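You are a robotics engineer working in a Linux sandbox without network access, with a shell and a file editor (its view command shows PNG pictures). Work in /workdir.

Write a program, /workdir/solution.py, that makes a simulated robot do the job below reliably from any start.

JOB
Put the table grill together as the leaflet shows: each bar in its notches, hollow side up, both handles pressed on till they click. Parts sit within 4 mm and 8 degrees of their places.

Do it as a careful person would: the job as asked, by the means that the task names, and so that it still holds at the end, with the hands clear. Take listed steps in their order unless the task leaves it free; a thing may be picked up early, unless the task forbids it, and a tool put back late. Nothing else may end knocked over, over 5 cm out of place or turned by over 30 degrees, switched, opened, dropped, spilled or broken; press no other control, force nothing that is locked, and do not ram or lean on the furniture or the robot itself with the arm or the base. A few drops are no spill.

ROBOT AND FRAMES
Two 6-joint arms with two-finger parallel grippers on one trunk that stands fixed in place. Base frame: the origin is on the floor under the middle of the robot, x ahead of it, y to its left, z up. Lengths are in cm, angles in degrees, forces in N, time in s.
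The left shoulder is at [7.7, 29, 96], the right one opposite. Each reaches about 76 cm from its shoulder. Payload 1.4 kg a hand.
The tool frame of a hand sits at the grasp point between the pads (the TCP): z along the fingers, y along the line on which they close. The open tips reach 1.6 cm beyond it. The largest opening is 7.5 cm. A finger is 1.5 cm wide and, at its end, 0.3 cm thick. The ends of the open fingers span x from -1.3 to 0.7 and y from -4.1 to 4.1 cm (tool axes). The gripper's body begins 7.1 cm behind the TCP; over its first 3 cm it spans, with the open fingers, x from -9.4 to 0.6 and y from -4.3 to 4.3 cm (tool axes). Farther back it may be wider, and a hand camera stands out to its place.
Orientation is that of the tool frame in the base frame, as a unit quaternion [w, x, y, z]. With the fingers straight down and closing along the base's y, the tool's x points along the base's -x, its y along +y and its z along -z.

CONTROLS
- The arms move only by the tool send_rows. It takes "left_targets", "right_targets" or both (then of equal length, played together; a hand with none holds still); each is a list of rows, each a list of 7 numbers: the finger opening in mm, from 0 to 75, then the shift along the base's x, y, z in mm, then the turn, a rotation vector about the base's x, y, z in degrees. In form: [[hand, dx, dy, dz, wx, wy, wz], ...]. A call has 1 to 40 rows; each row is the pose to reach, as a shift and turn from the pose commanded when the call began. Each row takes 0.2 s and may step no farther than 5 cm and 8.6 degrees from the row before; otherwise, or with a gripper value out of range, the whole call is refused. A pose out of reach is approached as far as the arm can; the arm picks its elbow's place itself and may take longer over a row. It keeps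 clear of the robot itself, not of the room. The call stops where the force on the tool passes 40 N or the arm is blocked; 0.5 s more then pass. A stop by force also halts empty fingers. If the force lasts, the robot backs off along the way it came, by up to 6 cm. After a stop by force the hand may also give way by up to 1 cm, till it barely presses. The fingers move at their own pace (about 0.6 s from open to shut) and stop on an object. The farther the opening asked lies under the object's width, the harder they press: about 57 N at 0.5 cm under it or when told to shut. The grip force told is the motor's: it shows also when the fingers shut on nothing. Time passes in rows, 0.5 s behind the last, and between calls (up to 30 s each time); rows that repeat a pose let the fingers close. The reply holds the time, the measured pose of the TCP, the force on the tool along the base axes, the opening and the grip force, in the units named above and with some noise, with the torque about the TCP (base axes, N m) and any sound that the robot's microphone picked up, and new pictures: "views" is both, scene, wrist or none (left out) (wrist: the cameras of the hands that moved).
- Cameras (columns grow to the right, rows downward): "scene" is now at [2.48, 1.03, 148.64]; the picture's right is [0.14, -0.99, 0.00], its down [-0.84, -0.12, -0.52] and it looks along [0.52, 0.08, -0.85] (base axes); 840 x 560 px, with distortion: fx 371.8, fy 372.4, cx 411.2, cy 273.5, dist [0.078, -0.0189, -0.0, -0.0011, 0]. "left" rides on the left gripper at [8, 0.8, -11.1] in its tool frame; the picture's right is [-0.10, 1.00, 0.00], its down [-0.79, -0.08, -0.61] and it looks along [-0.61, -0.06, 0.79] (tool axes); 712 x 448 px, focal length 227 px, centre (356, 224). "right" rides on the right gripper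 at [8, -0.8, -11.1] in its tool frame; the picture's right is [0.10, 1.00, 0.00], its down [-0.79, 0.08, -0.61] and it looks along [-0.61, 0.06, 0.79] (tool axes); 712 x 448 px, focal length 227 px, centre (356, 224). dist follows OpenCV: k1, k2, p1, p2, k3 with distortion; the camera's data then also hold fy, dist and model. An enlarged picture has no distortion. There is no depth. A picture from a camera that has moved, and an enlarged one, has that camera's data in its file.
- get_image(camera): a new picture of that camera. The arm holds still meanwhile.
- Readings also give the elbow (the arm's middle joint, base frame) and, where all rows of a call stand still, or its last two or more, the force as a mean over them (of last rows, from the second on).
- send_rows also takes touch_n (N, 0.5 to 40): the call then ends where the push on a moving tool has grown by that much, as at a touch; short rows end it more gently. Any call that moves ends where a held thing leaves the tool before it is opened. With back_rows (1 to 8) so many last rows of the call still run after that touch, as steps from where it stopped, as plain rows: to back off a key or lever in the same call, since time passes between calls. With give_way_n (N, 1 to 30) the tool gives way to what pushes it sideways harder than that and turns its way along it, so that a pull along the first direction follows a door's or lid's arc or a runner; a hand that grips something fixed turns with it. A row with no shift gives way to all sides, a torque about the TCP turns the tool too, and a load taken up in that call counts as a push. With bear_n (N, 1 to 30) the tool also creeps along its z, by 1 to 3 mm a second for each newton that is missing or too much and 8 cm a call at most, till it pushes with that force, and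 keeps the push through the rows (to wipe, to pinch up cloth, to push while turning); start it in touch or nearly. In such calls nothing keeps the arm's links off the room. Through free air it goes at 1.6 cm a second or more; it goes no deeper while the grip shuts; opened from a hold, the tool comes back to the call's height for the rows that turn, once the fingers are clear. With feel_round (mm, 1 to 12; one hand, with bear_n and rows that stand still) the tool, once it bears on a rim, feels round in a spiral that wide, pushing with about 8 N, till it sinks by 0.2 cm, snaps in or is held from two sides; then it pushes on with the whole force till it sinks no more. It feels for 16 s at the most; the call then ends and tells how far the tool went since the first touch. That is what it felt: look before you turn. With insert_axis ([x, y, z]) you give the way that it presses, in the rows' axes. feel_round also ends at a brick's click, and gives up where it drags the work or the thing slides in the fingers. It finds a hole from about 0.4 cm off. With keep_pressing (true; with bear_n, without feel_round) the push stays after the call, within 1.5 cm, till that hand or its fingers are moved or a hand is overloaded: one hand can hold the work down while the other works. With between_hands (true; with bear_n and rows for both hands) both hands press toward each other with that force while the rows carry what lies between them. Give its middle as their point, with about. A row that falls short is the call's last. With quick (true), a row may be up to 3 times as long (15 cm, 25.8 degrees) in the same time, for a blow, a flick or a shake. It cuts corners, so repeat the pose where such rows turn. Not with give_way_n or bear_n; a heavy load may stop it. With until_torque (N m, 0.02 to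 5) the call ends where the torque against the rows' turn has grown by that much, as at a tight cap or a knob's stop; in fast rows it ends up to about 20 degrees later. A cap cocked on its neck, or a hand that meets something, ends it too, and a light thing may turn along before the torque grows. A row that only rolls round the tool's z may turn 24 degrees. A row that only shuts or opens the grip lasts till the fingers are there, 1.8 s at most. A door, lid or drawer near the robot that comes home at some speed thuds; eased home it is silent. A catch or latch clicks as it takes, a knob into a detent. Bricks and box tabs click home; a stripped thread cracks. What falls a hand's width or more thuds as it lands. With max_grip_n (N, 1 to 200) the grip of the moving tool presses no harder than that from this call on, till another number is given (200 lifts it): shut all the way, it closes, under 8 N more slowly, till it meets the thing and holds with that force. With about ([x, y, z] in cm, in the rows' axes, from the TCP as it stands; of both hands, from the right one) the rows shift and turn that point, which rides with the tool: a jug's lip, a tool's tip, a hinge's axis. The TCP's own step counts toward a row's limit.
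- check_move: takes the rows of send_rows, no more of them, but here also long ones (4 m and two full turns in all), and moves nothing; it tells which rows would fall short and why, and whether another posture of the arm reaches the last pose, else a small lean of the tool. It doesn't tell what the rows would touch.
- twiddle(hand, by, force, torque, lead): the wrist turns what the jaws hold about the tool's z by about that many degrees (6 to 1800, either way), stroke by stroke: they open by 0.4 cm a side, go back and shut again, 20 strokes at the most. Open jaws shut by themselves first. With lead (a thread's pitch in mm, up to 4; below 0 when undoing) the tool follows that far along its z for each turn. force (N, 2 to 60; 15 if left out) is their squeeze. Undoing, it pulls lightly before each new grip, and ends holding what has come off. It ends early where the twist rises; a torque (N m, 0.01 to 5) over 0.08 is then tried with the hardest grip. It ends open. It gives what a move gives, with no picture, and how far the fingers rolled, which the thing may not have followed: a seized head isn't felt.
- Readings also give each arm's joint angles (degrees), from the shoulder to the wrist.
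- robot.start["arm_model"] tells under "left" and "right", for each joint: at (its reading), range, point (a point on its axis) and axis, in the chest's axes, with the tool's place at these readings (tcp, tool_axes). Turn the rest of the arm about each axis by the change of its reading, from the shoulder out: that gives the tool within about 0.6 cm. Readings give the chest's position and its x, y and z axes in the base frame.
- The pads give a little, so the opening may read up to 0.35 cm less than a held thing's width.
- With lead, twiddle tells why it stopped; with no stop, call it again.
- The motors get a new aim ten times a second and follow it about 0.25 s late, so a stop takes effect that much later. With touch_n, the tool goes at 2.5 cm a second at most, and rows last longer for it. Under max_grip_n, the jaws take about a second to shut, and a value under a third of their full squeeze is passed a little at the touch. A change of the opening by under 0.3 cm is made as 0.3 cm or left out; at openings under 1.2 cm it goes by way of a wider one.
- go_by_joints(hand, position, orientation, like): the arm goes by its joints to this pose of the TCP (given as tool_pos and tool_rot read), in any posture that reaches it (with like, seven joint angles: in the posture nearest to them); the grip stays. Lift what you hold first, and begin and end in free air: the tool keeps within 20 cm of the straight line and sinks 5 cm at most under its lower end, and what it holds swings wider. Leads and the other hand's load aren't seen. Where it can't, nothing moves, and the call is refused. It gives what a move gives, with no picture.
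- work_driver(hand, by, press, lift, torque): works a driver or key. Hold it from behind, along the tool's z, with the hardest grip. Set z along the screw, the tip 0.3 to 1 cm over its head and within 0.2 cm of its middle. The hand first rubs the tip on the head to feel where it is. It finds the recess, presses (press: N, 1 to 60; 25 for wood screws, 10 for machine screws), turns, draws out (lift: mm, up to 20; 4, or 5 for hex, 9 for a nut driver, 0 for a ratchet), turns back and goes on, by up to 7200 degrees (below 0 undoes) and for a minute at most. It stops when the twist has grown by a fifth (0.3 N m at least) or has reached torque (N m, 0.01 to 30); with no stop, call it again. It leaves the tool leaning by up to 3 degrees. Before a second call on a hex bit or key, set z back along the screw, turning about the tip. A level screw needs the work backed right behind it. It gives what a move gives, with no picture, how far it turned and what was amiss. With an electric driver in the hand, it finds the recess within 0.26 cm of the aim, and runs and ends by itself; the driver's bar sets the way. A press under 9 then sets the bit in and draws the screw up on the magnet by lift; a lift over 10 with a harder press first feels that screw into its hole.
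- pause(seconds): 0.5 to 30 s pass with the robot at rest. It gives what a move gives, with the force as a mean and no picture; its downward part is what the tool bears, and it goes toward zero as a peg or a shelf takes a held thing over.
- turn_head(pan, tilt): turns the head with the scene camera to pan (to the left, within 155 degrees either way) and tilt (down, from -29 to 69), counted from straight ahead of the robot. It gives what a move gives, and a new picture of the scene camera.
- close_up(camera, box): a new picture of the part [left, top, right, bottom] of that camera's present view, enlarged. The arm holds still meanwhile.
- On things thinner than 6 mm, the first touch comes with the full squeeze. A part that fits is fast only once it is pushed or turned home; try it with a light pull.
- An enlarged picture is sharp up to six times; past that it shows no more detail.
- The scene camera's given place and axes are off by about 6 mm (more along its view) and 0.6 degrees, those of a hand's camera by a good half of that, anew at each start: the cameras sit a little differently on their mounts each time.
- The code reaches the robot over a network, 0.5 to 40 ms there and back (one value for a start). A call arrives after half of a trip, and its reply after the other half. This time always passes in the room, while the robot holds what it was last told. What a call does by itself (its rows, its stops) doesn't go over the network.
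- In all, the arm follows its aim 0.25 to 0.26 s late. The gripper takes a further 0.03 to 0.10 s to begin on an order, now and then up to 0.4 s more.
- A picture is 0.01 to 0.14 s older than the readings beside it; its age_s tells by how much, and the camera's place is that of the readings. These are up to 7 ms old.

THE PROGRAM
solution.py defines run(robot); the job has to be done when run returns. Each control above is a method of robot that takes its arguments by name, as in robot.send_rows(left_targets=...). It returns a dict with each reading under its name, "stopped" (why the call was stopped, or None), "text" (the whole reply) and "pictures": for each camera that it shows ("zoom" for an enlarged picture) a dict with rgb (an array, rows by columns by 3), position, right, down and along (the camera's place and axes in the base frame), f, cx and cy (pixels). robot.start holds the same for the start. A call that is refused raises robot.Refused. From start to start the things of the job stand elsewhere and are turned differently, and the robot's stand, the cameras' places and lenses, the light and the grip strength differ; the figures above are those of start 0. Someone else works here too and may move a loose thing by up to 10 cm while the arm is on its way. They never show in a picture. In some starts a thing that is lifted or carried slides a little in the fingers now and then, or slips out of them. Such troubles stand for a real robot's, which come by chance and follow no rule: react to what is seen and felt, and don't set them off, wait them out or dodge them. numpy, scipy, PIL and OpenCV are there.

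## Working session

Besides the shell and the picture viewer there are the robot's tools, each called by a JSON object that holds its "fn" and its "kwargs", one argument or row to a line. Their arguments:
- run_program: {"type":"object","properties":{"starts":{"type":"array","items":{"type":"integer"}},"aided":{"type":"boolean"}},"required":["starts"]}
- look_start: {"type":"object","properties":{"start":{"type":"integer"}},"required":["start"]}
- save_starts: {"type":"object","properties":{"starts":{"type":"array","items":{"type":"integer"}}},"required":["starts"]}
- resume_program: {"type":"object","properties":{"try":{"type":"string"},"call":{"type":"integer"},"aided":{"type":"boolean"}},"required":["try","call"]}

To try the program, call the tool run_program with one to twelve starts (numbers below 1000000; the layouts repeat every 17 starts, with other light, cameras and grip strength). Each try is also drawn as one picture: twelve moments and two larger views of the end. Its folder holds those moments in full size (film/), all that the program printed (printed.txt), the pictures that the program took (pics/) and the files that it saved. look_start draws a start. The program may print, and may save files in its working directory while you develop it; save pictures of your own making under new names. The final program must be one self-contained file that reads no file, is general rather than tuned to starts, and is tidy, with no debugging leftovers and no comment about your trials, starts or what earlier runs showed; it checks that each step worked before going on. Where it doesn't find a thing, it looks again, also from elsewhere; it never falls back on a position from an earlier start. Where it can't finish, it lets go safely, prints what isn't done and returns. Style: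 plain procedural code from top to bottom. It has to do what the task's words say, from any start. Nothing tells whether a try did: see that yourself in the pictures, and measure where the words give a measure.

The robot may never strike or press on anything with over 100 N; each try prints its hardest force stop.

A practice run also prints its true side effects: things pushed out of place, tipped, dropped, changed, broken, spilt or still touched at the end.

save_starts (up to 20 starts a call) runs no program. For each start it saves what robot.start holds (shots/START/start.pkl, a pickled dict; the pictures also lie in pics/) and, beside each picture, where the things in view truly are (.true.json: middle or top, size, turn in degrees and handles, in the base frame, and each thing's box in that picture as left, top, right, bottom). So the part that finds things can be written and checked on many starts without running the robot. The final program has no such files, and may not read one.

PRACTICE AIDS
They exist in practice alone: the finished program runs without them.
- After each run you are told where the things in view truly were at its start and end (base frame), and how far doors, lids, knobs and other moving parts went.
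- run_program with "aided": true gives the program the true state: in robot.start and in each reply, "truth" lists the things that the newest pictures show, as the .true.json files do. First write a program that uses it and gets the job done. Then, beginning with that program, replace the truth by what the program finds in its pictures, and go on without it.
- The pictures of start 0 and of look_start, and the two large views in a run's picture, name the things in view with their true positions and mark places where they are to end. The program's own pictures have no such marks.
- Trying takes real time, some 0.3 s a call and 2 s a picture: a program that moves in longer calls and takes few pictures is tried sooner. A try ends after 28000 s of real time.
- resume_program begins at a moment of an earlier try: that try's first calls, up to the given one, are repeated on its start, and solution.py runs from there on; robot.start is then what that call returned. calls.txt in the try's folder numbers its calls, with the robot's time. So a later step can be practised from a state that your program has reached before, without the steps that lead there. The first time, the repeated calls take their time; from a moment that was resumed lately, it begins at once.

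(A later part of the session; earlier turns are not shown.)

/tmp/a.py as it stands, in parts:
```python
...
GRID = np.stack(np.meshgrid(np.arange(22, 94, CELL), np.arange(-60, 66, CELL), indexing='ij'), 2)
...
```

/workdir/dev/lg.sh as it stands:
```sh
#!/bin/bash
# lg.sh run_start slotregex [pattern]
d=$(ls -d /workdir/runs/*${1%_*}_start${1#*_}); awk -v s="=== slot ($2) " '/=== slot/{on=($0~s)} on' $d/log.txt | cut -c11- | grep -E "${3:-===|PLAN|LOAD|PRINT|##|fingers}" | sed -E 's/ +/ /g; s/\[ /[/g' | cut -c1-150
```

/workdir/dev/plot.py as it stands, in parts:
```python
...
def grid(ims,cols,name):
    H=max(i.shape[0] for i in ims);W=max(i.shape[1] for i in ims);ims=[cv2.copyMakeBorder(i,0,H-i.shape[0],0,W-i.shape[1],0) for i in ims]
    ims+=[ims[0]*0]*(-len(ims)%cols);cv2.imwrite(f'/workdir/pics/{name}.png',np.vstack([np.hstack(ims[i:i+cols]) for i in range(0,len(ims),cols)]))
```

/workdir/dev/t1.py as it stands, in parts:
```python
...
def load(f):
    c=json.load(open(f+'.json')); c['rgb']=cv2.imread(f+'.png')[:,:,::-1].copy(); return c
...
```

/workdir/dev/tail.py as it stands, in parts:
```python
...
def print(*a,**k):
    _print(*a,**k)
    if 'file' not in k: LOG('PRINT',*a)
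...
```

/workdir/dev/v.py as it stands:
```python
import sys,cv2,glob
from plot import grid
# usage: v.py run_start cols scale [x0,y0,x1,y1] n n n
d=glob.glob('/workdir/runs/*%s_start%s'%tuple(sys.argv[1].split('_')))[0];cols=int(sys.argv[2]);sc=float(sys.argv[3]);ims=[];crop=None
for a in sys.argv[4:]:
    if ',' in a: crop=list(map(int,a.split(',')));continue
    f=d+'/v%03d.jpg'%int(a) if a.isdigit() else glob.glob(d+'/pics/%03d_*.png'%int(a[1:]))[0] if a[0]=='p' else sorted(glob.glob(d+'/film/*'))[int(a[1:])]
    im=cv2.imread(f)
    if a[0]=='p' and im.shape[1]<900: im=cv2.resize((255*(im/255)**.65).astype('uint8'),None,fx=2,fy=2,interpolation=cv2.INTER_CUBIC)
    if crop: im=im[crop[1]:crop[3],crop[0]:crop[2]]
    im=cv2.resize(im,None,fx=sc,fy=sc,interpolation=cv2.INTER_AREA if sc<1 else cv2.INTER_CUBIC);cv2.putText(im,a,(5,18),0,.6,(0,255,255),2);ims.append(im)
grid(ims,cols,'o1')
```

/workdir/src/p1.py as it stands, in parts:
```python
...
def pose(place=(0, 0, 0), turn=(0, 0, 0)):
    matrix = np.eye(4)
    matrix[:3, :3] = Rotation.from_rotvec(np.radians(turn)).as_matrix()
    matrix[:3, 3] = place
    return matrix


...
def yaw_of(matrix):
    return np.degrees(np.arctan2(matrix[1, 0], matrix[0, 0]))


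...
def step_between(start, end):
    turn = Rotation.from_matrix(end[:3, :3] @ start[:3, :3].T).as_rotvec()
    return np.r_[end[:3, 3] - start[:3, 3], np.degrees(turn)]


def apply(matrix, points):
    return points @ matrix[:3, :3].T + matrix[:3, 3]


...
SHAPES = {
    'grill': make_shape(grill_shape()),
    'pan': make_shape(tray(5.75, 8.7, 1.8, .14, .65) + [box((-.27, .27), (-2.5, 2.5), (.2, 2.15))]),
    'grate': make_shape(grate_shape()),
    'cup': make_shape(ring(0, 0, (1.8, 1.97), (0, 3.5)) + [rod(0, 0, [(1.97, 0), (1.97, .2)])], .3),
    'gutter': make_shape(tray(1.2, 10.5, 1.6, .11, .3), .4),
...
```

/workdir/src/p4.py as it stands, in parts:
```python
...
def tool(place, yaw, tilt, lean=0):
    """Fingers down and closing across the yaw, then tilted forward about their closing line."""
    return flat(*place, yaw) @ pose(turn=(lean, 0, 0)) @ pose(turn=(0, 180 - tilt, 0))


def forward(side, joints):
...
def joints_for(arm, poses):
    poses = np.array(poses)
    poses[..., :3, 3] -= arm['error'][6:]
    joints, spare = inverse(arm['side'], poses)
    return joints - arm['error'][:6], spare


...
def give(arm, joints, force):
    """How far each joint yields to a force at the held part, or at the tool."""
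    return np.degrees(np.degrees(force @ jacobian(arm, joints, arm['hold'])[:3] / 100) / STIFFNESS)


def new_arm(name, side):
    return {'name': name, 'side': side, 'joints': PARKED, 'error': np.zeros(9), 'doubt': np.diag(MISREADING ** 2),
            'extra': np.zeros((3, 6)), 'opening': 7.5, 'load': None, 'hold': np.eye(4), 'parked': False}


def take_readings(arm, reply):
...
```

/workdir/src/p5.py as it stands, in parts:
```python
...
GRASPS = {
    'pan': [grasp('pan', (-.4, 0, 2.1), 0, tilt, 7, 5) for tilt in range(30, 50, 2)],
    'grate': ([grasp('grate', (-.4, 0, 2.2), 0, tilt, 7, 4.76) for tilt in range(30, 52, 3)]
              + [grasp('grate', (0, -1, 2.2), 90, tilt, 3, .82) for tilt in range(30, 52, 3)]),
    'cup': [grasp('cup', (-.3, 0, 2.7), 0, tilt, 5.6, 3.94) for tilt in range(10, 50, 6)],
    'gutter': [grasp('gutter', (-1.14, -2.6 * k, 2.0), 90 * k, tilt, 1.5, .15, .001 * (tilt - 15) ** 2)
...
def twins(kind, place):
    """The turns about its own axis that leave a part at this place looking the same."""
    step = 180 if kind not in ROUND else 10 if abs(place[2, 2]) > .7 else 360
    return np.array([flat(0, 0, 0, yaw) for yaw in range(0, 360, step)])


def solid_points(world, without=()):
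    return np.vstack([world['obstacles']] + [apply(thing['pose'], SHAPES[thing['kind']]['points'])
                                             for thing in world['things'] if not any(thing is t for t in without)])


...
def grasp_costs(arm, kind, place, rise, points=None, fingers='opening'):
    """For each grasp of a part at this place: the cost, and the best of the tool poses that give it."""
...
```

```bash
cd /workdir/dev; cat > a10.py <<'E'
import sys,glob,pickle,numpy as np
exec(''.join(open(f).read()+'\n' for f in sorted(glob.glob('/workdir/src/p[1-5].py'))))
np.set_printoptions(precision=1,suppress=True,linewidth=200)
for q,F in (([2.4,76.3,47.1,50.1,23.7,102],18),([15.7,39.3,107.5,-26.5,67,-10.1],10),([14.1,40.1,103.4,-19.7,60.1,-15.7],12),([10.3,47.5,94.5,-25.3,49.4,-18.4],12),([10.9,46.2,95.2,-24.2,53.2,-17.9],12)):
    arm=new_arm('right',-1);q=np.array(q);arm['hold']=pose((0,0,.6))
    for f in (F-2,F):
        g=give(arm,q,(0,0,-f));s=step_between(forward(-1,q),forward(-1,q+g));print(f,g,s,'%.1f %.1f'%(norm(s[:3]),norm(s[3:])))
# vertical-ish tool
for t in (0,10,20,30,40):
  for x in (55,58,61):
    arm=new_arm('right',-1);q,sp=joints_for(arm,tool((x,-10,87.5),20,t));g=give(arm,q,(0,0,-20));s=step_between(forward(-1,q),forward(-1,q+g));print(t,x,q,'%.1f'%sp,g,s)
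E
python a10.py; python -c "
import pickle;d=pickle.load(open('/workdir/shots/0/start.pkl','rb'));print(d['text'][:300]);print(d['arm_model']['right'])" 2>&1 | cut -c1-1500
```

```text
16 [ 0.   5.9  3.   1.9 16.   0.3] [ -3.2  -1.6 -11.  -16.4  10.3  -0.5] 11.6 19.4
18 [ 0.   6.6  3.3  2.1 18.   0.4] [ -3.8  -1.8 -12.3 -18.5  11.6  -0.3] 13.0 21.8
8 [ 0.   3.1  2.1  8.3  1.4 -0.1] [-4.2 -1.6 -6.3 -4.5 12.7 -1.1] 7.8 13.5
10 [ 0.   3.8  2.6 10.4  1.7 -0.1] [-5.5 -2.  -7.7 -5.7 15.9 -1.3] 9.7 16.9
10 [ 0.   3.8  2.6  9.6  2.4 -0.1] [-5.1 -2.  -7.3 -5.5 15.  -1.7] 9.1 16.1
12 [ 0.   4.6  3.1 11.5  2.9 -0.1] [-6.3 -2.4 -8.6 -6.7 18.  -2. ] 10.9 19.3
10 [0.  4.  2.7 9.9 2.6 0. ] [-4.7 -1.5 -8.2 -4.4 16.  -2.2] 9.5 16.8
12 [ 0.   4.9  3.2 11.8  3.1  0. ] [-5.8 -1.8 -9.6 -5.4 19.2 -2.5] 11.4 20.1
10 [ 0.   4.1  2.7 10.1  2.4  0. ] [-4.9 -1.6 -8.3 -4.6 16.3 -2. ] 9.8 17.1
12 [ 0.   4.9  3.2 12.1  2.9  0. ] [-6.1 -1.9 -9.8 -5.5 19.6 -2.3] 11.7 20.5
0 55 [22.  69.5 23.7 86.8 90.   2. ] -5.8 [ 0.   6.5  2.9 -5.   0.2 -0. ] [-0.4 -0.2 -6.5 -1.8  4.   0. ]
0 58 [21.  70.2 23.7 86.1 90.   1. ] -8.5 [ 0.   6.5  2.9 -5.   0.1 -0. ] [-0.5 -0.2 -6.6 -1.6  4.1  0. ]
0 61 [20.  70.8 23.7 85.5 90.  -0. ] -11.3 [ 0.   6.5  2.9 -5.  -0.   0. ] [-0.6 -0.2 -6.6 -1.5  4.1 -0. ]
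10 55 [22.1 67.8 23.7 78.5 90.4  2.1] -1.9 [ 0.   7.   3.5 -0.2  0.1 -0. ] [-2.6 -1.1 -7.2 -3.9  9.5 -0. ]
10 58 [21.  68.7 23.7 77.6 90.2  1. ] -4.6 [ 0.   7.   3.5 -0.2  0.  -0. ] [-2.7 -1.1 -7.3 -3.7  9.7 -0. ]
10 61 [20.  69.4 23.7 76.9 90.  -0. ] -7.3 [ 0.   7.1  3.5 -0.2 -0.  -0. ] [-2.8 -1.  -7.3 -3.6  9.8  0. ]
20 55 [22.3 55.  47.7 57.3 90.8  2.1] 2.3 [ 0.   7.3  4.2  4.7 -0.1 -0. ] [-5.1 -2.1 -8.1 -6.1 15.   0. ]
20 58 [21.1 67.7 23.7 68.6 90.4  1. ] -0.4 [ 0.   7.6  4.1  4.7 -0.  -0. ] [-4.9 -1.9 -8.6 -5.9 15.3  0. ]
20 61 [20.  68.6 23.7 67.7 90.  -0. ] -3.1 [ 0.   7.6  4.1  4.7 -0.  -0. ] [-5.1 -1.9 -8.7 -5.6 15.5  0. ]
30 55 [22.4 42.9 71.9 35.2 91.2  2.1] 6.5 [ 0.   7.3  4.7  9.4 -0.2 -0. ] [-7.6 -3.1 -8.9 -8.  19.9  0.1]
30 58 [21.1 50.6 58.3 41.1 90.6  1. ] 3.9 [ 0.   7.7  4.8  9.4 -0.1 -0. ] [-7.6 -2.9 -9.6 -7.8 20.4  0. ]
30 61 [20.  61.3 38.2 50.5 90.  -0. ] 1.2 [ 0.   8.1  4.8  9.4 -0.  -0. ] [ -7.5  -2.7 -10.4  -7.6  20.9   0. ]
40 55 [22.6 35.2 89.  15.8 91.6  2. ] 10.7 [ 0.   7.3  5.1 13.8 -0.3 -0. ] [ -9.7  -3.9 -10.1  -9.8  24.3   0.1]
40 58 [21.2 41.3 78.7 19.9 90.8  0.9] 8.1 [ 0.   7.7  5.2 13.8 -0.1 -0. ] [ -9.8  -3.8 -10.9  -9.5  25.    0.1]
40 61 [20.  48.3 66.6 25.2 90.  -0. ] 5.4 [ 0.   8.1  5.3 13.8  0.  -0. ] [ -9.9  -3.6 -11.7  -9.3  25.6  -0. ]
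t: 0.0
left_tool_pos: [30.41, 13.58, 100.26]
left_tool_rot: [0.001, 0.005, 1.0, -0.003]
left_ft_force: [-1.0, 0.1, -0.7]
left_ft_torque: [0.03, 0.0, 0.01]
left_opening: 7.5
left_grasp_force: 0.1
left_joint angles: [29.6, 13.1, 0.0, 84.8, 81.9, 89.8, 29.0]
left_elbow: [12.9, 26.0, 121.69]
right_tool_
{'at': [41.07, 10.51, 0.0, 88.02, 81.11, 89.48, 40.5], 'range': [[-148.0, 173.0], [-88.0, 118.0], [0.0, 0.0], [2.0, 175.0], [-88.0, 88.0], [2.0, 178.0], [-118.0, 118.0]], 'point': [[6.0, -30.0, -4.09], [7.51, -28.68, 0.0], [7.51, -28.68, 0.0], [11.14, -25.52, 25.96], [30.07, -9.02, 28.26], [33.09, -6.4, 20.88], [30.11, -8.95, 17.33]], 'axis': [[0.0, 0.0, 1.0], [-0.657, 0.7539, 0.0], [0.0, 0.0, 0.0], [-0.657, 0.7539, 0.0], [-0.657, 0.7539, 0.0], [-0.7539, -0.6569, -0.0062], [-0.0013, 0.0109, -0.9999]], 'slides': [False, False, False, False, False, False, False], 'tcp': [25.69, -8.85, 4.23], 'tool_axes': [[-1.0, -0.0099, 0.0012], [-0.0099, 0.9999, 0.0109], [-0.0013, 0.0109, -0.9999]]}
```

```bash
cd /workdir; cat > solution.py <<'E'
import numpy as np
def run(robot):
    def show(tag,r): print(tag,r['t'],r['right_tool_pos'],r['right_tool_rot'],r['right_ft_force'],r['right_joint angles'],r['stopped'],[l for l in r['text'].split('\n') if not l.startswith(('left','right','t:','chest','head'))])
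    show('start',robot.pause(seconds=.5))
    for f in (12,22,30):
        try:
            show('bear%d'%f,robot.send_rows(right_targets=[[0,0,0,0,0,0,0]]*20,bear_n=f,insert_axis=[0,0,-1],views='none'))
        except robot.Refused as e: print('refused',e)
    show('end',robot.pause(seconds=.5))
E
sed -n 553,557p runs/011_start9/calls.txt
```

```text
553 827.8 s get_image
554 829.9 s send_rows
555 829.9 s get_image
556 830.9 s send_rows
557 831.6 s send_rows
```

{"fn": "resume_program", "kwargs": {
  "try": "011_start9",
  "call": 555
}}

```text
start 9: the program ran to its end; ended at 843 s after 5 calls; force stops 1, the hardest at 40 N; side effects: tg handle1 is still touched; picture: runs/012_start9/film.png
truly, at the start (base frame, cm): table grill middle [55.1, 5.0, 79.2], turned -90.0 degrees; ash pan middle [61.3, 36.9, 75.1], turned -79.0 degrees; coal grate middle [69.1, -23.7, 75.1], turned -173.0 degrees; grease cup middle [38.8, 2.9, 75.8], turned -156.0 degrees; grease gutter middle [31.2, 0.6, 74.8], turned -89.0 degrees; grill bar middle [41.5, 24.5, 75.0], turned -90.0 degrees; grill bar middle [39.3, 28.1, 75.0], turned -90.0 degrees; grill bar middle [40.2, 35.5, 75.0], turned -68.0 degrees; grill bar middle [41.7, -14.8, 75.0], turned -97.0 degrees; grill bar middle [39.4, -20.3, 75.0], turned -94.0 degrees; grill bar middle [41.8, -29.6, 75.0], turned -81.0 degrees; wooden handle middle [41.7, 20.1, 75.5], turned -173.0 degrees; wooden handle middle [39.0, 12.6, 75.5], turned -156.0 degrees; long mixer tube middle [40.0, -42.0, 77.7], turned -90.0 degrees
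truly, at the end (base frame, cm): table grill middle [55.5, 4.8, 79.2], turned -88.0 degrees; ash pan middle [58.1, 4.9, 79.0], turned -88.0 degrees; coal grate middle [57.9, 5.0, 81.5], turned -88.0 degrees; grease cup middle [38.8, 2.9, 75.8], turned -156.0 degrees; grease gutter middle [48.4, 4.8, 82.0], turned -88.0 degrees; grill bar middle [41.5, 24.5, 75.0], turned -90.0 degrees; grill bar middle [39.3, 28.1, 75.0], turned -90.0 degrees; grill bar middle [40.2, 35.5, 75.0], turned -68.0 degrees; grill bar middle [41.7, -14.8, 75.0], turned -97.0 degrees; grill bar middle [39.4, -20.3, 75.0], turned -94.0 degrees; grill bar middle [57.9, 3.2, 84.1], turned -88.0 degrees; wooden handle middle [41.7, 20.1, 75.5], turned -173.0 degrees; wooden handle middle [58.5, -9.3, 83.7], turned -165.0 degrees; leaflet middle [81.1, 19.7, 87.3], turned -92.0 degrees; long mixer tube middle [40.0, -42.0, 77.7], turned -90.0 degrees; long mixer tube middle [47.0, -47.0, 77.7], turned -90.0 degrees
start 830.9 [57.2, -9.58, 83.82] [0.479, -0.287, 0.806, 0.197] [-2.4, -0.2, 3.0] [15.7, 39.3, 0.0, 107.5, -26.6, 66.9, -10.1] None []
bear12 835.5 [57.27, -9.27, 83.28] [0.483, -0.292, 0.796, 0.217] [-13.5, -7.5, 14.3] [15.1, 41.1, 0.0, 107.6, -29.5, 63.9, -9.7] None []
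bear22 840.0 [58.22, -8.95, 82.71] [0.518, -0.299, 0.764, 0.243] [-23.7, -15.0, 20.7] [13.9, 45.2, 0.0, 107.6, -39.2, 59.6, -8.7] None ['heard: snap']
bear30 841.5 [58.72, -8.81, 82.87] [0.538, -0.303, 0.745, 0.252] [-2.9, -3.3, 3.3] [13.5, 46.9, 0.0, 107.5, -44.0, 57.9, -8.2] stopped in row 6 (right hand): the force on the tool passed its limit at 40 N (the readings are from after the stop); the commanded pose is now the measured one ['stops so far: 1, the hardest at 40 N', 'stopped in row 6 (right hand): the force on the tool passed its limit at 40 N (the readings are from after the stop); the commanded pose is now the measured one']
end 842.5 [58.71, -8.8, 82.92] [0.537, -0.304, 0.745, 0.253] [-1.2, -2.1, 0.6] [13.5, 46.8, 0.0, 107.5, -44.0, 57.7, -8.3] None ['stops so far: 1, the hardest at 40 N']
```

```bash
cd /workdir; cat > dev/x_press.py <<'E'

np.set_printoptions(precision=1,suppress=True,linewidth=200)
def run(robot):
    def show(tag,r): print(tag,r['t'],r['right_tool_pos'],r['right_ft_force'],r['right_joint angles'],r['stopped'],[l for l in r['text'].split('\n') if not l.startswith(('left','right','t:','chest','head','stop'))])
    r=robot.pause(seconds=.5);show('start',r)
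    arm=new_arm('right',-1);take_readings(arm,r);arm['hold']=pose((0,0,.6));q=arm['motors'];push=give(arm,q,(0,0,-1))
    def rows(forces,f0=0): return [[0,*(step_between(forward(-1,q+f0*push),forward(-1,q+f*push))*(10,10,10,1,1,1)).tolist()] for f in forces]
    for F in (16,22,28):
        up=list(np.linspace(0,F,9)[1:])
        r=robot.send_rows(right_targets=rows(up+[F]*3+up[::-1][1:]+[0]),views='none',**OPT(F));show('ramp%d'%F,r)
        if 'snap' in r['text']: break
    show('end',robot.pause(seconds=.5))
OPT=lambda F:{}
E
cat src/p[1-4].py dev/x_press.py > solution.py
```

```text
(no output)
```

{"fn": "resume_program", "kwargs": {
  "try": "011_start9",
  "call": 555
}}

```text
start 9: the program ran to its end; ended at 836 s after 3 calls; force stops 0; side effects: tg handle1 is still touched; picture: runs/013_start9/film.png
truly, at the start (base frame, cm): table grill middle [55.1, 5.0, 79.2], turned -90.0 degrees; ash pan middle [61.3, 36.9, 75.1], turned -79.0 degrees; coal grate middle [69.1, -23.7, 75.1], turned -173.0 degrees; grease cup middle [38.8, 2.9, 75.8], turned -156.0 degrees; grease gutter middle [31.2, 0.6, 74.8], turned -89.0 degrees; grill bar middle [41.5, 24.5, 75.0], turned -90.0 degrees; grill bar middle [39.3, 28.1, 75.0], turned -90.0 degrees; grill bar middle [40.2, 35.5, 75.0], turned -68.0 degrees; grill bar middle [41.7, -14.8, 75.0], turned -97.0 degrees; grill bar middle [39.4, -20.3, 75.0], turned -94.0 degrees; grill bar middle [41.8, -29.6, 75.0], turned -81.0 degrees; wooden handle middle [41.7, 20.1, 75.5], turned -173.0 degrees; wooden handle middle [39.0, 12.6, 75.5], turned -156.0 degrees; long mixer tube middle [40.0, -42.0, 77.7], turned -90.0 degrees
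truly, at the end (base frame, cm): table grill middle [55.1, 5.0, 79.2], turned -90.0 degrees; ash pan middle [57.7, 4.9, 79.0], turned -90.0 degrees; coal grate middle [57.5, 5.1, 81.5], turned -90.0 degrees; grease cup middle [38.8, 2.9, 75.8], turned -156.0 degrees; grease gutter middle [48.0, 5.2, 82.0], turned -90.0 degrees; grill bar middle [41.5, 24.5, 75.0], turned -90.0 degrees; grill bar middle [39.3, 28.1, 75.0], turned -90.0 degrees; grill bar middle [40.2, 35.5, 75.0], turned -68.0 degrees; grill bar middle [41.7, -14.8, 75.0], turned -97.0 degrees; grill bar middle [39.4, -20.3, 75.0], turned -94.0 degrees; grill bar middle [57.4, 3.2, 84.1], turned -90.0 degrees; wooden handle middle [41.7, 20.1, 75.5], turned -173.0 degrees; wooden handle middle [57.5, -9.3, 83.7], turned -169.0 degrees; long mixer tube middle [40.0, -42.0, 77.7], turned -90.0 degrees; leaflet middle [81.1, 19.7, 87.3], turned -92.0 degrees
start 830.9 [57.2, -9.56, 83.84] [-2.4, 0.0, 2.8] [15.7, 39.3, 0.0, 107.5, -26.6, 66.9, -10.1] None []
ramp16 835.2 [57.23, -9.52, 83.42] [-2.1, -1.3, 4.0] [15.6, 40.1, 0.0, 106.7, -25.6, 66.3, -10.4] None ['heard: snap']
end 836.3 [57.22, -9.52, 83.43] [-2.1, -0.7, 3.3] [15.6, 40.1, 0.0, 106.7, -25.6, 66.2, -10.4] None []
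```

```bash
cd /workdir/dev; cat t4.py; cat plot.py | head -30; cat > t5.py <<'E'
import sys,glob,pickle,numpy as np
exec(''.join(open(f).read()+'\n' for f in sorted(glob.glob('/workdir/src/p[1-5].py'))))
np.set_printoptions(precision=1,suppress=True,linewidth=200)
W=pickle.load(open('worlds.pkl','rb'))
for s in range(17):
    w=W[s];w['arms']=[new_arm('left',1),new_arm('right',-1)];out=''
    for kind in ('pan','grate'):
        t=[t for t in w['things'] if t['kind']==kind][0];pts=solid_points(w,[t])
        c=[grasp_costs(a,kind,t['pose'],4,pts)[0].min() for a in w['arms']]
        P=t['pose']@twins(kind,t['pose'])[:,None]@np.array([o['pose'] for o in GRASPS[kind]])
        sp=max(joints_for(a,P)[1].max() for a in w['arms'])
        out+=' %s (%.1f %.1f %d) cost %.1f spare %.1f |'%(kind,*t['pose'][:2,3],yaw_of(t['pose']),min(c),sp)
    print(s,'grill %s'%w['things'][0]['pose'][:2,3],out)
E
python t5.py
```

```text
exec(open('/workdir/dev/t1.py').read().split("if __name__")[0])
for f in('p4','p5'):exec(open(f'/workdir/src/{f}.py').read())
ALL=pickle.load(open('worlds.pkl','rb'))
def desc(T):
    y,l,p=Rotation.from_matrix(T[:3,:3]).as_euler('ZXY',degrees=True);return '%d/%d'%(round(y),round(180-p%360))
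def mk(s):
    th,O,tb=ALL[s];return dict(things=[dict(t) for t in th],obstacles=O,table=tb,arms=[new_arm('left',1),new_arm('right',-1)])
if __name__=='__main__':
  for s in map(int,sys.argv[1:]):
    w=mk(s);G=w['things'][0]['pose'];out=[];t0=time.time()
    for kind in list(COUNTS)[1:]:
        ts=sorted([t for t in w['things'] if t['kind']==kind],key=lambda t:t['pose'][1,3]);sl=[p for k,p in SLOTS if k==kind]
        for t,p in zip(ts,sl):
            txt=kind[:2]+':'
            for n in range(3):
                L=plan_move(w,t,G@p)
                if not np.isfinite(L['cost']): txt+='FAIL';break
                txt+='%s%.1f'%(L['arm']['name'][0].upper(),L['cost'])+('(%s>%s)'%(desc(L['take']),desc(L['leave'])) if kind in('pan','grate') else '');t['pose']=L['leave']@inv(L['grasp']['pose'])
                if not L['stopover']:break
            t['pose']=G@p;out.append(txt)
    print(s,G[:2,3].round(),*out,round(time.time()-t0),'s',flush=True)
import cv2,numpy as np
COL=[(0,0,220),(0,150,0),(220,0,0),(0,140,255),(180,0,180),(150,150,0),(0,0,0),(120,120,120)]
def plot(series,W=520,H=300,title=''):
    im=np.full((H,W,3),255,np.uint8);X=np.concatenate([np.asarray(x,float) for x,y in series]);Y=np.concatenate([np.asarray(y,float) for x,y in series])
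    f=lambda x,y:(int(40+(x-X.min())/(np.ptp(X)+1e-9)*(W-50)),int(H-20-(y-Y.min())/(np.ptp(Y)+1e-9)*(H-40)))
    st=10**np.floor(np.log10(np.ptp(Y)+1e-9));st=st/2 if np.ptp(Y)/st<4 else st
    for v in np.arange(np.ceil(Y.min()/st)*st,Y.max(),st): cv2.line(im,f(X.min(),v),f(X.max(),v),(215,215,215));cv2.putText(im,'%.3g'%(round(v,6)),(0,f(0,v)[1]),0,.4,(0,0,0))
    for i,(x,y) in enumerate(series): cv2.polylines(im,[np.array([f(a,b) for a,b in zip(x,y)])],False,COL[i%8],1,cv2.LINE_AA)
    cv2.putText(im,title,(50,14),0,.5,(0,0,0));return im
def grid(ims,cols,name):
    H=max(i.shape[0] for i in ims);W=max(i.shape[1] for i in ims);ims=[cv2.copyMakeBorder(i,0,H-i.shape[0],0,W-i.shape[1],0) for i in ims]
    ims+=[ims[0]*0]*(-len(ims)%cols);cv2.imwrite(f'/workdir/pics/{name}.png',np.vstack([np.hstack(ims[i:i+cols]) for i in range(0,len(ims),cols)]))Traceback (most recent call last):
  File "/workdir/dev/t5.py", line 6, in <module>
    w=W[s];w['arms']=[new_arm('left',1),new_arm('right',-1)];out=''
           ~^^^^^^^^
TypeError: 'tuple' object does not support item assignment
```

```bash
cd /workdir/dev; sed -i "s/w=W\[s\];w\['arms'\]=.*;out=''/th,O,tb=W[s];w=dict(things=[dict(t) for t in th],obstacles=O,table=tb,arms=[new_arm('left',1),new_arm('right',-1)]);out=''/" t5.py; python t5.py
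cat > t6.py <<'E'
import sys,glob,pickle,numpy as np
exec(''.join(open(f).read()+'\n' for f in sorted(glob.glob('/workdir/src/p[1-5].py'))))
from plot import grid
W=pickle.load(open('worlds.pkl','rb'));ims=[]
def draw(th,O,tb,s):
    im=np.full((300,480,3),255,np.uint8);f=lambda p:np.int32(np.c_[240-4*p[:,1],380-4*p[:,0]])
    for u,v in f(GRID[tb>0]): 
        if 0<=u<480 and 0<=v<300: im[v,u]=(200,225,240)
    for t in th:
        for so in SHAPES[t['kind']]['solids']: cv2.fillConvexPoly(im,cv2.convexHull(f(apply(t['pose'],so))),{'grill':(40,40,40),'cup':(0,80,200),'handle':(0,140,255),'gutter':(0,150,0)}.get(t['kind'],(150,110,90)))
    for u,v in f(O): cv2.circle(im,(int(u),int(v)),1,(0,0,255),-1)
    for y in (30,-30): cv2.circle(im,tuple(map(int,f(np.array([[6,y]]))[0])),4*62,(180,0,180),1)
    cv2.putText(im,str(s),(5,20),0,.7,(0,0,0),2);return im
grid([draw(*W[int(s)],s) for s in sys.argv[1:]],3,'o1')
E
python t6.py 2 4 5 6 10 13 14 7 16
```

```text
0 grill [58.5  4.4]  pan (65.3 32.4 175) cost 0.1 spare 9.5 | grate (67.3 -30.5 59) cost 0.3 spare 6.9 |
1 grill [58.4 10.6]  pan (60.4 40.7 4) cost 0.1 spare 13.4 | grate (64.3 -21.9 21) cost 0.1 spare 10.6 |
2 grill [66.6  4.4]  pan (67.2 37.4 13) cost 0.3 spare 7.1 | grate (77.5 -26.3 27) cost inf spare -3.1 |
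3 grill [62.6 -5.2]  pan (67.1 25.0 -1) cost 0.2 spare 7.6 | grate (69.5 -39.6 145) cost 0.8 spare 4.1 |
4 grill [63.6 14.7]  pan (67.5 50.8 167) cost 1.1 spare 1.9 | grate (74.9 -19.2 112) cost 20.6 spare 0.4 |
5 grill [63.2 -0.1]  pan (64.9 33.6 174) cost 0.1 spare 9.7 | grate (77.3 -31.2 153) cost inf spare -2.9 |
6 grill [60.7  0.2]  pan (63.6 28.1 0) cost 0.1 spare 11.1 | grate (78.5 -31.5 27) cost inf spare -4.5 |
7 grill [58.2 -5.1]  pan (61.6 23.8 -1) cost 0.1 spare 12.7 | grate (71.2 -40.7 73) cost 0.7 spare 4.3 |
8 grill [57.9  9.1]  pan (60.2 40.5 174) cost 0.1 spare 13.2 | grate (62.9 -25.8 18) cost 0.1 spare 12.4 |
9 grill [58.1  3.9]  pan (62.0 35.9 10) cost 0.1 spare 12.6 | grate (69.7 -24.8 96) cost 0.3 spare 6.6 |
10 grill [62.8 -3.2]  pan (67.3 26.6 -1) cost 0.2 spare 7.6 | grate (77.2 -32.5 83) cost inf spare -0.8 |
11 grill [61.7  6.3]  pan (63.2 34.8 1) cost 0.1 spare 11.6 | grate (67.1 -23.8 175) cost 0.2 spare 8.3 |
12 grill [59.4  3.2]  pan (62.4 32.2 176) cost 0.1 spare 12.5 | grate (69.2 -31.7 9) cost 0.4 spare 6.4 |
13 grill [63.1 -0.2]  pan (66.2 27.8 6) cost 0.2 spare 8.4 | grate (78.0 -31.9 177) cost inf spare -2.1 |
14 grill [62.8 13.2]  pan (68.5 44.0 177) cost 0.7 spare 4.4 | grate (78.6 -15.2 82) cost inf spare -4.5 |
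15 grill [59.6  4.4]  pan (62.6 34.2 1) cost 0.1 spare 12.3 | grate (69.3 -29.8 92) cost 0.3 spare 7.3 |
16 grill [58.2  8.9]  pan (61.5 43.0 172) cost 0.1 spare 10.9 | grate (66.9 -25.4 124) cost 0.3 spare 7.3 |
```

View /workdir/pics/o1.png

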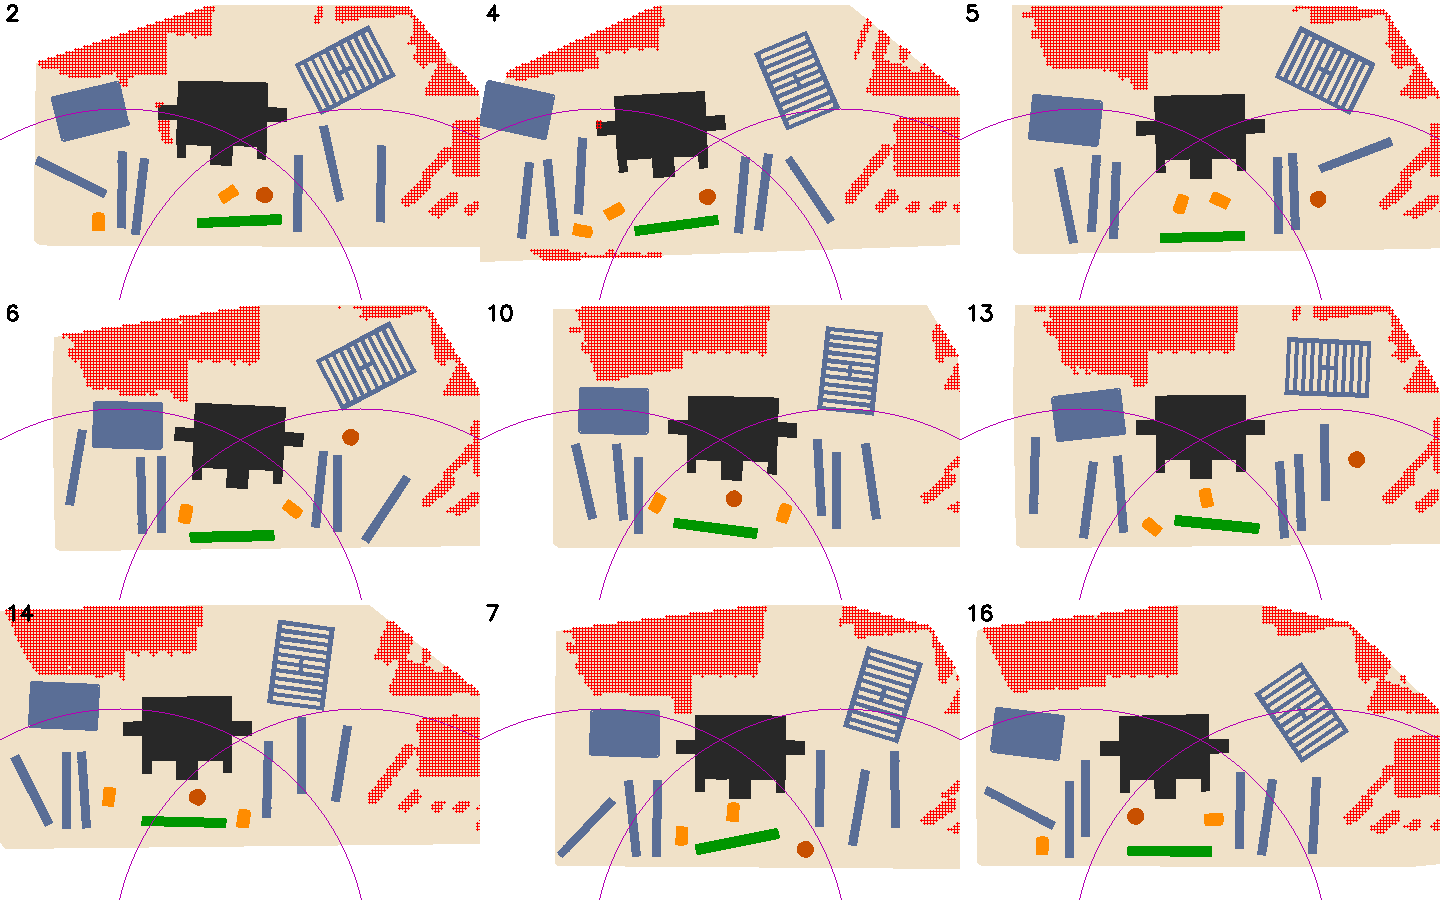

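```bash
cd /workdir; dev/lg.sh 011_9 0 'LOAD|glide|fingers' | sed -E 's/want.*short/s/' | sed -n 5,75p; dev/lg.sh 011_1 0 'LOAD'
```

```text
 fingers 0 4.93 57.8
 glide [-0. -0. 2.5] left [0.22 0.02 0.37] s [0. -0.35 0. -0.24 0. 0. ]
 LOAD 30 est [3.58 32.02 3.26] est-true [0.03 0.22 -0.04] yaw 11/11 tilt 0/0
 LOAD 33 est [-0.31 0.35 12.74] est-true [0.14 0.05 0.14] yaw -0/0 tilt 2/2
 glide [0.32 -0.38 0.56] left [0.13 -0.12 0.1 ] s [0. -0.04 0. -0.37 -0.12 0.01]
 glide [0.34 -0.23 -4.9 ] left [0.2 -0.1 0.36] s [0. -0.3 -0.05 -0.29 0. -0.17]
 glide [0.24 -0.12 0.1 ] left [-0.03 0.04 -0. ] s [-0.01 -0.01 0. 0.1 0. -0.09]
 glide [-0. 0.02 0. ] left [0. -0.02 0. ] s [0. 0. -0.01 0. 0. 0.14]
 glide [0. -0.01 -0. ] left [0. -0. -0.] s [0. 0. 0. 0. 0. 0.05]
 glide [0. -0. -0.] left [0. -0. -0.] s [0. 0. 0. 0. 0. 0.05]
 glide [0. -0. -0.] left [-0. -0. -0.] s [0. 0. 0. 0. -0. 0.05]
 LOAD 41 est [0.4 -0.17 8.05] est-true [0.15 0.03 0.15] yaw 0/0 tilt 2/2
 glide [-0.03 -0.04 -0.01] left [0.04 0.1 0.01] s [0. 0. 0. 0. 0.28 -0.16]
 glide [0.01 0.11 -0.13] left [0.04 0.06 0.04] s [0. -0.03 0. 0. 0.22 0. ]
 glide [0.03 0.07 0.01] left [0.03 0.04 0.01] s [0. 0. 0. 0. 0.19 0.13]
 glide [0.02 0.05 0.01] left [0.01 0.02 0. ] s [0. 0. 0. 0. 0.07 0. ]
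 glide [-0. -0. -0.] left [-0. -0. 0.01] s [0. -0.01 0.01 0. 0. 0.01]
 glide [0. 0. 0.] left [-0.02 0.01 -0.02] s [0. -0.02 0.05 0. 0. -0. ]
 LOAD 48 est [0.36 -0.2 7.88] est-true [0.11 0. 0.18] yaw -0/0 tilt 2/3
 glide [-0.1 0.02 -0.04] left [0.09 -0.07 0.04] s [0. 0. 0. -0.25 0. 0.19]
 glide [0.05 -0.05 0.2 ] left [0.01 -0.02 0.15] s [0. -0.2 0.09 -0.02 0. 0.08]
 glide [0.04 -0.02 0.16] left [0.05 -0.03 0.16] s [0. -0.16 0. -0.03 0. -0. ]
 glide [0.04 -0.02 0.18] left [0.04 -0.02 0.16] s [0. -0.17 0. 0. 0. 0.01]
 glide [0.04 -0.02 0.18] left [0.01 -0.01 0.07] s [0. -0.09 0.03 -0.02 -0.01 -0.01]
 glide [0.04 -0.02 0.17] left [0.03 -0.01 0.15] s [-0.01 -0.16 0.01 0. 0. -0. ]
 LOAD 55 est [0.26 -0.17 8.19] est-true [0.11 0.03 0.19] yaw 0/0 tilt 2/3
 glide [-0.45 0.25 -1.78] left [0.03 -0.02 0.07] s [0. -0.05 -0.05 0. 0. 0. ]
 glide [0.5 -0.28 0.19] left [0.02 -0.01 0.01] s [0. 0. -0.01 -0.04 0. 0. ]
 glide [0.05 -0.03 0.18] left [-0.09 0.05 -0.35] s [0. 0.37 -0.02 0. 0. 0. ]
 glide [-0.04 0.03 -0.17] left [-0.04 0.02 -0.17] s [0. 0.18 -0.01 0. -0. 0. ]
 glide [-0.04 0.02 -0.16] left [-0.04 0.03 -0.16] s [-0. 0.17 0. 0. 0. 0. ]
 glide [-0.04 0.02 -0.17] left [-0.01 0.01 -0.13] s [0. 0.17 -0.08 0.02 0. 0. ]
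 glide [-0. -0. -0.] left [0. 0.02 0. ] s [0. 0. 0. 0. 0.02 -0.18]
 glide [-0. 0.02 0. ] left [0. -0. 0.01] s [0. 0. -0.01 0. 0. 0. ]
 glide [-0. -0. -0.] left [-0. 0.01 0. ] s [0. 0. 0. 0. 0. -0.08]
 glide [-0. 0.01 0. ] left [0.01 -0.01 0.01] s [0. 0. -0.01 0. -0.01 0.02]
 glide [-0. -0. -0.] left [0. 0.01 0. ] s [0. 0. -0. 0. 0. -0.05]
 glide [-0. 0.01 0. ] left [-0. -0.01 0. ] s [0. 0. -0. 0. -0.02 0.05]
 glide [0. -0.01 -0. ] left [-0. 0. 0.] s [0. 0. 0. 0. 0. -0.03]
 glide [-0. 0. 0.] left [0. -0.01 0. ] s [0. 0. -0. 0. 0. 0.07]
 glide [0. -0.01 -0. ] left [-0. 0. 0.] s [0. 0. 0. 0. 0. -0.02]
 glide [-0. 0. 0.] left [0. -0.01 -0. ] s [0. 0. 0. 0. 0. 0.08]
 glide [0. -0.01 -0. ] left [0. -0.01 -0. ] s [0. 0. 0. 0. 0. 0.07]
 glide [0. -0.01 -0. ] left [0. -0.01 -0. ] s [0. 0. 0. 0. 0. 0.07]
 glide [0. -0.01 -0. ] left [0. -0.01 -0. ] s [0. 0. 0. 0. 0. 0.07]
 glide [-0.56 0.32 -2.07] left [-0.32 0.19 -0.67] s [0. 0.64 0. 0.39 0.01 -0. ]
 LOAD 76 est [0.16 -0.09 5.53] est-true [0.11 0.01 0.13] yaw 0/0 tilt 4/2
 glide [0.15 -0.08 2.33] left [-0.14 0.08 -0.29] s [0. 0.26 0. 0.21 0. 0. ]
 glide [-0.09 0.05 -0.04] left [-0.09 0.05 -0.04] s [0. 0. 0. 0.24 0. 0. ]
 glide [-0.09 0.05 -0.04] left [-0.08 0.04 -0.03] s [0. 0. -0. 0.21 0. 0. ]
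 glide [0. 0.02 0. ] left [0. 0. 0.] s [0. 0. -0. 0. 0. -0.03]
 glide [0. 0. 0.] left [0. 0. 0.] s [0. 0. 0. 0. 0. -0.02]
 glide [0. 0. 0.] left [0. 0. 0.] s [0. 0. 0. 0. 0. -0.02]
 LOAD 83 est [0.38 -0.17 8.14] est-true [0.13 0.03 0.14] yaw -0/0 tilt 2/1
 glide [-0. -0.03 -0. ] left [-0. -0.01 -0. ] s [0. 0. 0. 0. 0. 0.07]
 glide [-0. -0.01 -0. ] left [-0. 0.01 0. ] s [0. 0. 0. 0. 0. -0.13]
 glide [-0. 0.01 0. ] left [-0. -0.01 -0. ] s [0. 0. 0. 0. 0. 0.07]
 glide [-0. -0.01 -0. ] left [-0. 0.01 0. ] s [0. 0. 0. 0. 0. -0.13]
 glide [-0. 0.01 0. ] left [-0. -0.01 -0. ] s [0. 0. 0. 0. 0. 0.07]
 glide [-0. -0.01 -0. ] left [-0. -0.01 -0. ] s [0. 0. 0. 0. 0. 0.07]
 LOAD 90 est [0.39 -0.19 8.14] est-true [0.14 0.01 0.14] yaw 0/0 tilt 2/1
 glide [0. -0.01 -0. ] left [0. -0.01 -0. ] s [0. 0. 0. 0. 0. 0.05]
 glide [0. -0.01 -0. ] left [-0. 0.01 0. ] s [0. 0. 0. 0. 0. -0.14]
 glide [-0. 0.01 0. ] left [0. 0.01 0. ] s [0. 0. 0. 0. 0.01 -0.05]
 glide [-0. 0.01 0. ] left [-0. -0.01 -0. ] s [0. 0. 0. 0. 0. 0.14]
 glide [-0. -0.01 -0. ] left [-0. -0. -0.] s [0. 0. 0. 0. 0. 0.04]
 glide [-0. -0. -0.] left [-0. -0. -0.] s [0. 0. 0. 0. 0. 0.04]
 LOAD 97 est [0.39 -0.18 8.14] est-true [0.14 0.02 0.14] yaw 0/0 tilt 2/1
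 glide [-0.44 0.25 -1.73] left [0.17 -0.1 0.64] s [0. -0.67 0. 0. 0. 0. ]
 glide [0.51 -0.31 0.6 ] left [0.22 -0.12 0.22] s [0. -0.15 0. -0.47 0. -0.09]
 glide [0.21 -0.12 0.08] left [-0.1 0.06 -0.04] s [0. 0. 0. 0.27 0. -0.01]
 LOAD 46 est [2.68 29.8 3.48] est-true [0.19 -0.05 0.18] yaw 3/3 tilt 0/0
 LOAD 49 est [-0.47 -0.07 12.36] est-true [0.08 -0. 0.16] yaw -1/0 tilt 0/0
 LOAD 57 est [0.28 -0.14 8.22] est-true [0.13 -0.05 0.12] yaw -0/0 tilt 1/1
 LOAD 64 est [0.27 -0.14 8.21] est-true [0.13 -0.05 0.11] yaw 0/1 tilt 1/1
 LOAD 71 est [0.32 -0.14 8.43] est-true [0.07 -0.04 0.13] yaw 0/1 tilt 1/1
 LOAD 92 est [0.06 0.04 5.46] est-true [0.1 -0.07 0.16] yaw 1/1 tilt 3/2
 LOAD 99 est [0.24 -0.13 8.14] est-true [0.09 -0.04 0.14] yaw 0/0 tilt 1/0
 LOAD 106 est [0.26 -0.13 8.3 ] est-true [0.12 -0.04 0.1 ] yaw 0/0 tilt 1/0
 LOAD 113 est [0.24 -0.12 8.27] est-true [0.1 -0.03 0.17] yaw 0/1 tilt 1/0
 LOAD 134 est [0.12 -0.01 5.25] est-true [0.06 -0.02 0.15] yaw 0/0 tilt 3/1
```

```bash
cd /workdir; dev/lg.sh 011_11 3 . | head -12;  dev/lg.sh 011_0 6 . | head -12; dev/lg.sh 011_0 1 . | sed -n 14,24p; grep -h 'match x' runs/011_*/log.txt | awk '{printf "%s ",$NF}'; cd dev; python v.py 011_11 2 .6 266 277
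```

```text
=== slot 3 gutter call 263
PLAN gutter 0.8 left (38.2 11.0 76.0 y-91 t25 l0) (51.1 8.9 83.1 y-90 t25 l0) 
 travel (38.2 11.0 80.5 y-91 t25 l0) [-0.92 0.48 -0.68 0.96 1.79 -0.05] q [27. 29. 108. 30. 66. -61.]
 v267 fit grill 13 0.78 1847 [0.38 0.09 -0.05 0.29 0.13 -0.47]
 locate [-0.27 -0.13 0.1 -0.29 -0.13 0.47] err [-0.33 0.15 0.24 -0.93 1.7 0.03 -1.52 0.57 -0. ]
 v267 fit gutter 1 0.81 307 [0.01 0.06 -0.14 -0.35 0.02 0.18]
 v267 match gutter 0.80
 v267 match x 0.00
PRINT the gutter is no longer where it was
 travel (38.8 10.4 89.2 y-90 t26 l2) [-0.19 0.1 -0.38 0.4 0.78 0. ] q [27. 21. 99. 46. 66. -61.]
 travel (18.1 61.5 101.3 y66 t16 l2) [0.13 0. -0.14 -0.15 -0.49 0.18] q [-65. 10. 85. 70. 90. -0.]
 v274 fit grill 3 0.78 2882 [0. 0. 0.23 0.57 0.35 -0. ]
=== slot 6 bar call 245
PLAN bar 0.9 right (39.3 -22.6 76.5 y12 t44 l0) (56.5 2.7 85.5 y1 t44 l0) 
 travel (39.3 -22.6 81.0 y12 t44 l0) [-0.16 -0.19 -0.22 -0.36 0.58 -0.62] q [12. 8. 151. -24. 89. 4.]
 v248 fit grill 13 0.60 3121 [0.33 -0.21 -0.06 -0.38 0.37 -0.26]
 locate [-0.34 0.28 0.17 0.38 -0.37 0.26] err [0.26 -0.2 0.59 -0.68 0.59 -3.73 0.09 0.35 -0.07]
 v248 fit bar 1 0.02 494 [-0.71 0.86 -0.01 -0.02 0.07 -0.74]
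 v248 match bar 0.03
PRINT the bar is no longer where it was
 travel (39.1 -22.2 89.0 y12 t45 l1) [-0.66 -0.19 -0.86 -0.4 1.62 -0.2 ] q [12. -8. 141. 0. 89. 4.]
 travel (20.0 -60.2 101.3 y-61 t15 l-2) [0.18 -0.17 0.1 -0.33 -0.2 -0.23] q [-65. 10. 85. 70. 90. -0.]
 v255 fit grill 4 0.74 3234 [-0.03 -0. 0.26 0.25 1.37 -0. ]
 v255 fit grill 4 0.74 3259 [-0.24 -0.18 0.26 0.26 1.32 0.82]
 glide [-0.08 -0.01 -2.2 ] left [-0.25 -0.02 -0.2 ] want [0. 2.52 0. -1.95 0. 0. ] short [0. 0.11 -0.04 0.61 0. 0. ]
 glide [-0.25 -0.02 -0.12] left [-0.17 -0.01 -0.08] want [0. 0. 0. 0.66 0. 0. ] short [0. 0. -0. 0.45 0. 0. ]
 fingers 0 0.97 57.3
 glide [-0. -0. 2.5] left [0.87 0.06 1.66] want [0. -2.91 0. 2.52 0. 0. ] short [0. -1.57 0.27 -1.14 -0. -0. ]
 glide [0.88 0.06 1.66] left [0.57 0.04 0.75] want [0. -1.46 0. -0.88 0. 0. ] short [0. -0.56 0. -0.91 -0. 0. ]
 v089 fit grill 12 0.00 0 [0. 0. 0. 0. 0. 0.]
PRINT the right hand camera does not show what it should
 travel (66.1 -30.0 90.1 y-31 t40 l-1) [0.58 0.05 2.79 0.26 -3.43 -0. ] q [4. 61. 40. 48. 112. 31.]
 travel (20.2 -60.5 101.3 y-61 t15 l-1) [0.15 -0.16 0.55 -0.41 -0.35 0.12] q [-65. 10. 86. 69. 90. 0.]
 v096 fit grill 2 0.79 1838 [-0.01 0.01 0.23 -0.17 -0.13 0.01]
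 v096 fit grill 2 0.79 1846 [-0.22 -0.31 0.23 -0.15 -0.16 0.48]
0.64 0.67 0.60 0.71 0.78 0.77 0.71 0.70 0.00 0.00 0.00 0.78 0.77 0.60 0.60 0.45 0.70 [ WARN:0@0.011] global loadsave.cpp:275 findDecoder imread_('/workdir/runs/011_start11/v266.jpg'): can't open/read file: check file path/integrity
Traceback (most recent call last):
  File "/workdir/dev/v.py", line 11, in <module>
    im=cv2.resize(im,None,fx=sc,fy=sc,interpolation=cv2.INTER_AREA if sc<1 else cv2.INTER_CUBIC);cv2.putText(im,a,(5,18),0,.6,(0,255,255),2);ims.append(im)
cv2.error: OpenCV(4.12.0) /io/opencv/modules/imgproc/src/resize.cpp:4208: error: (-215:Assertion failed) !ssize.empty() in function 'resize'
```

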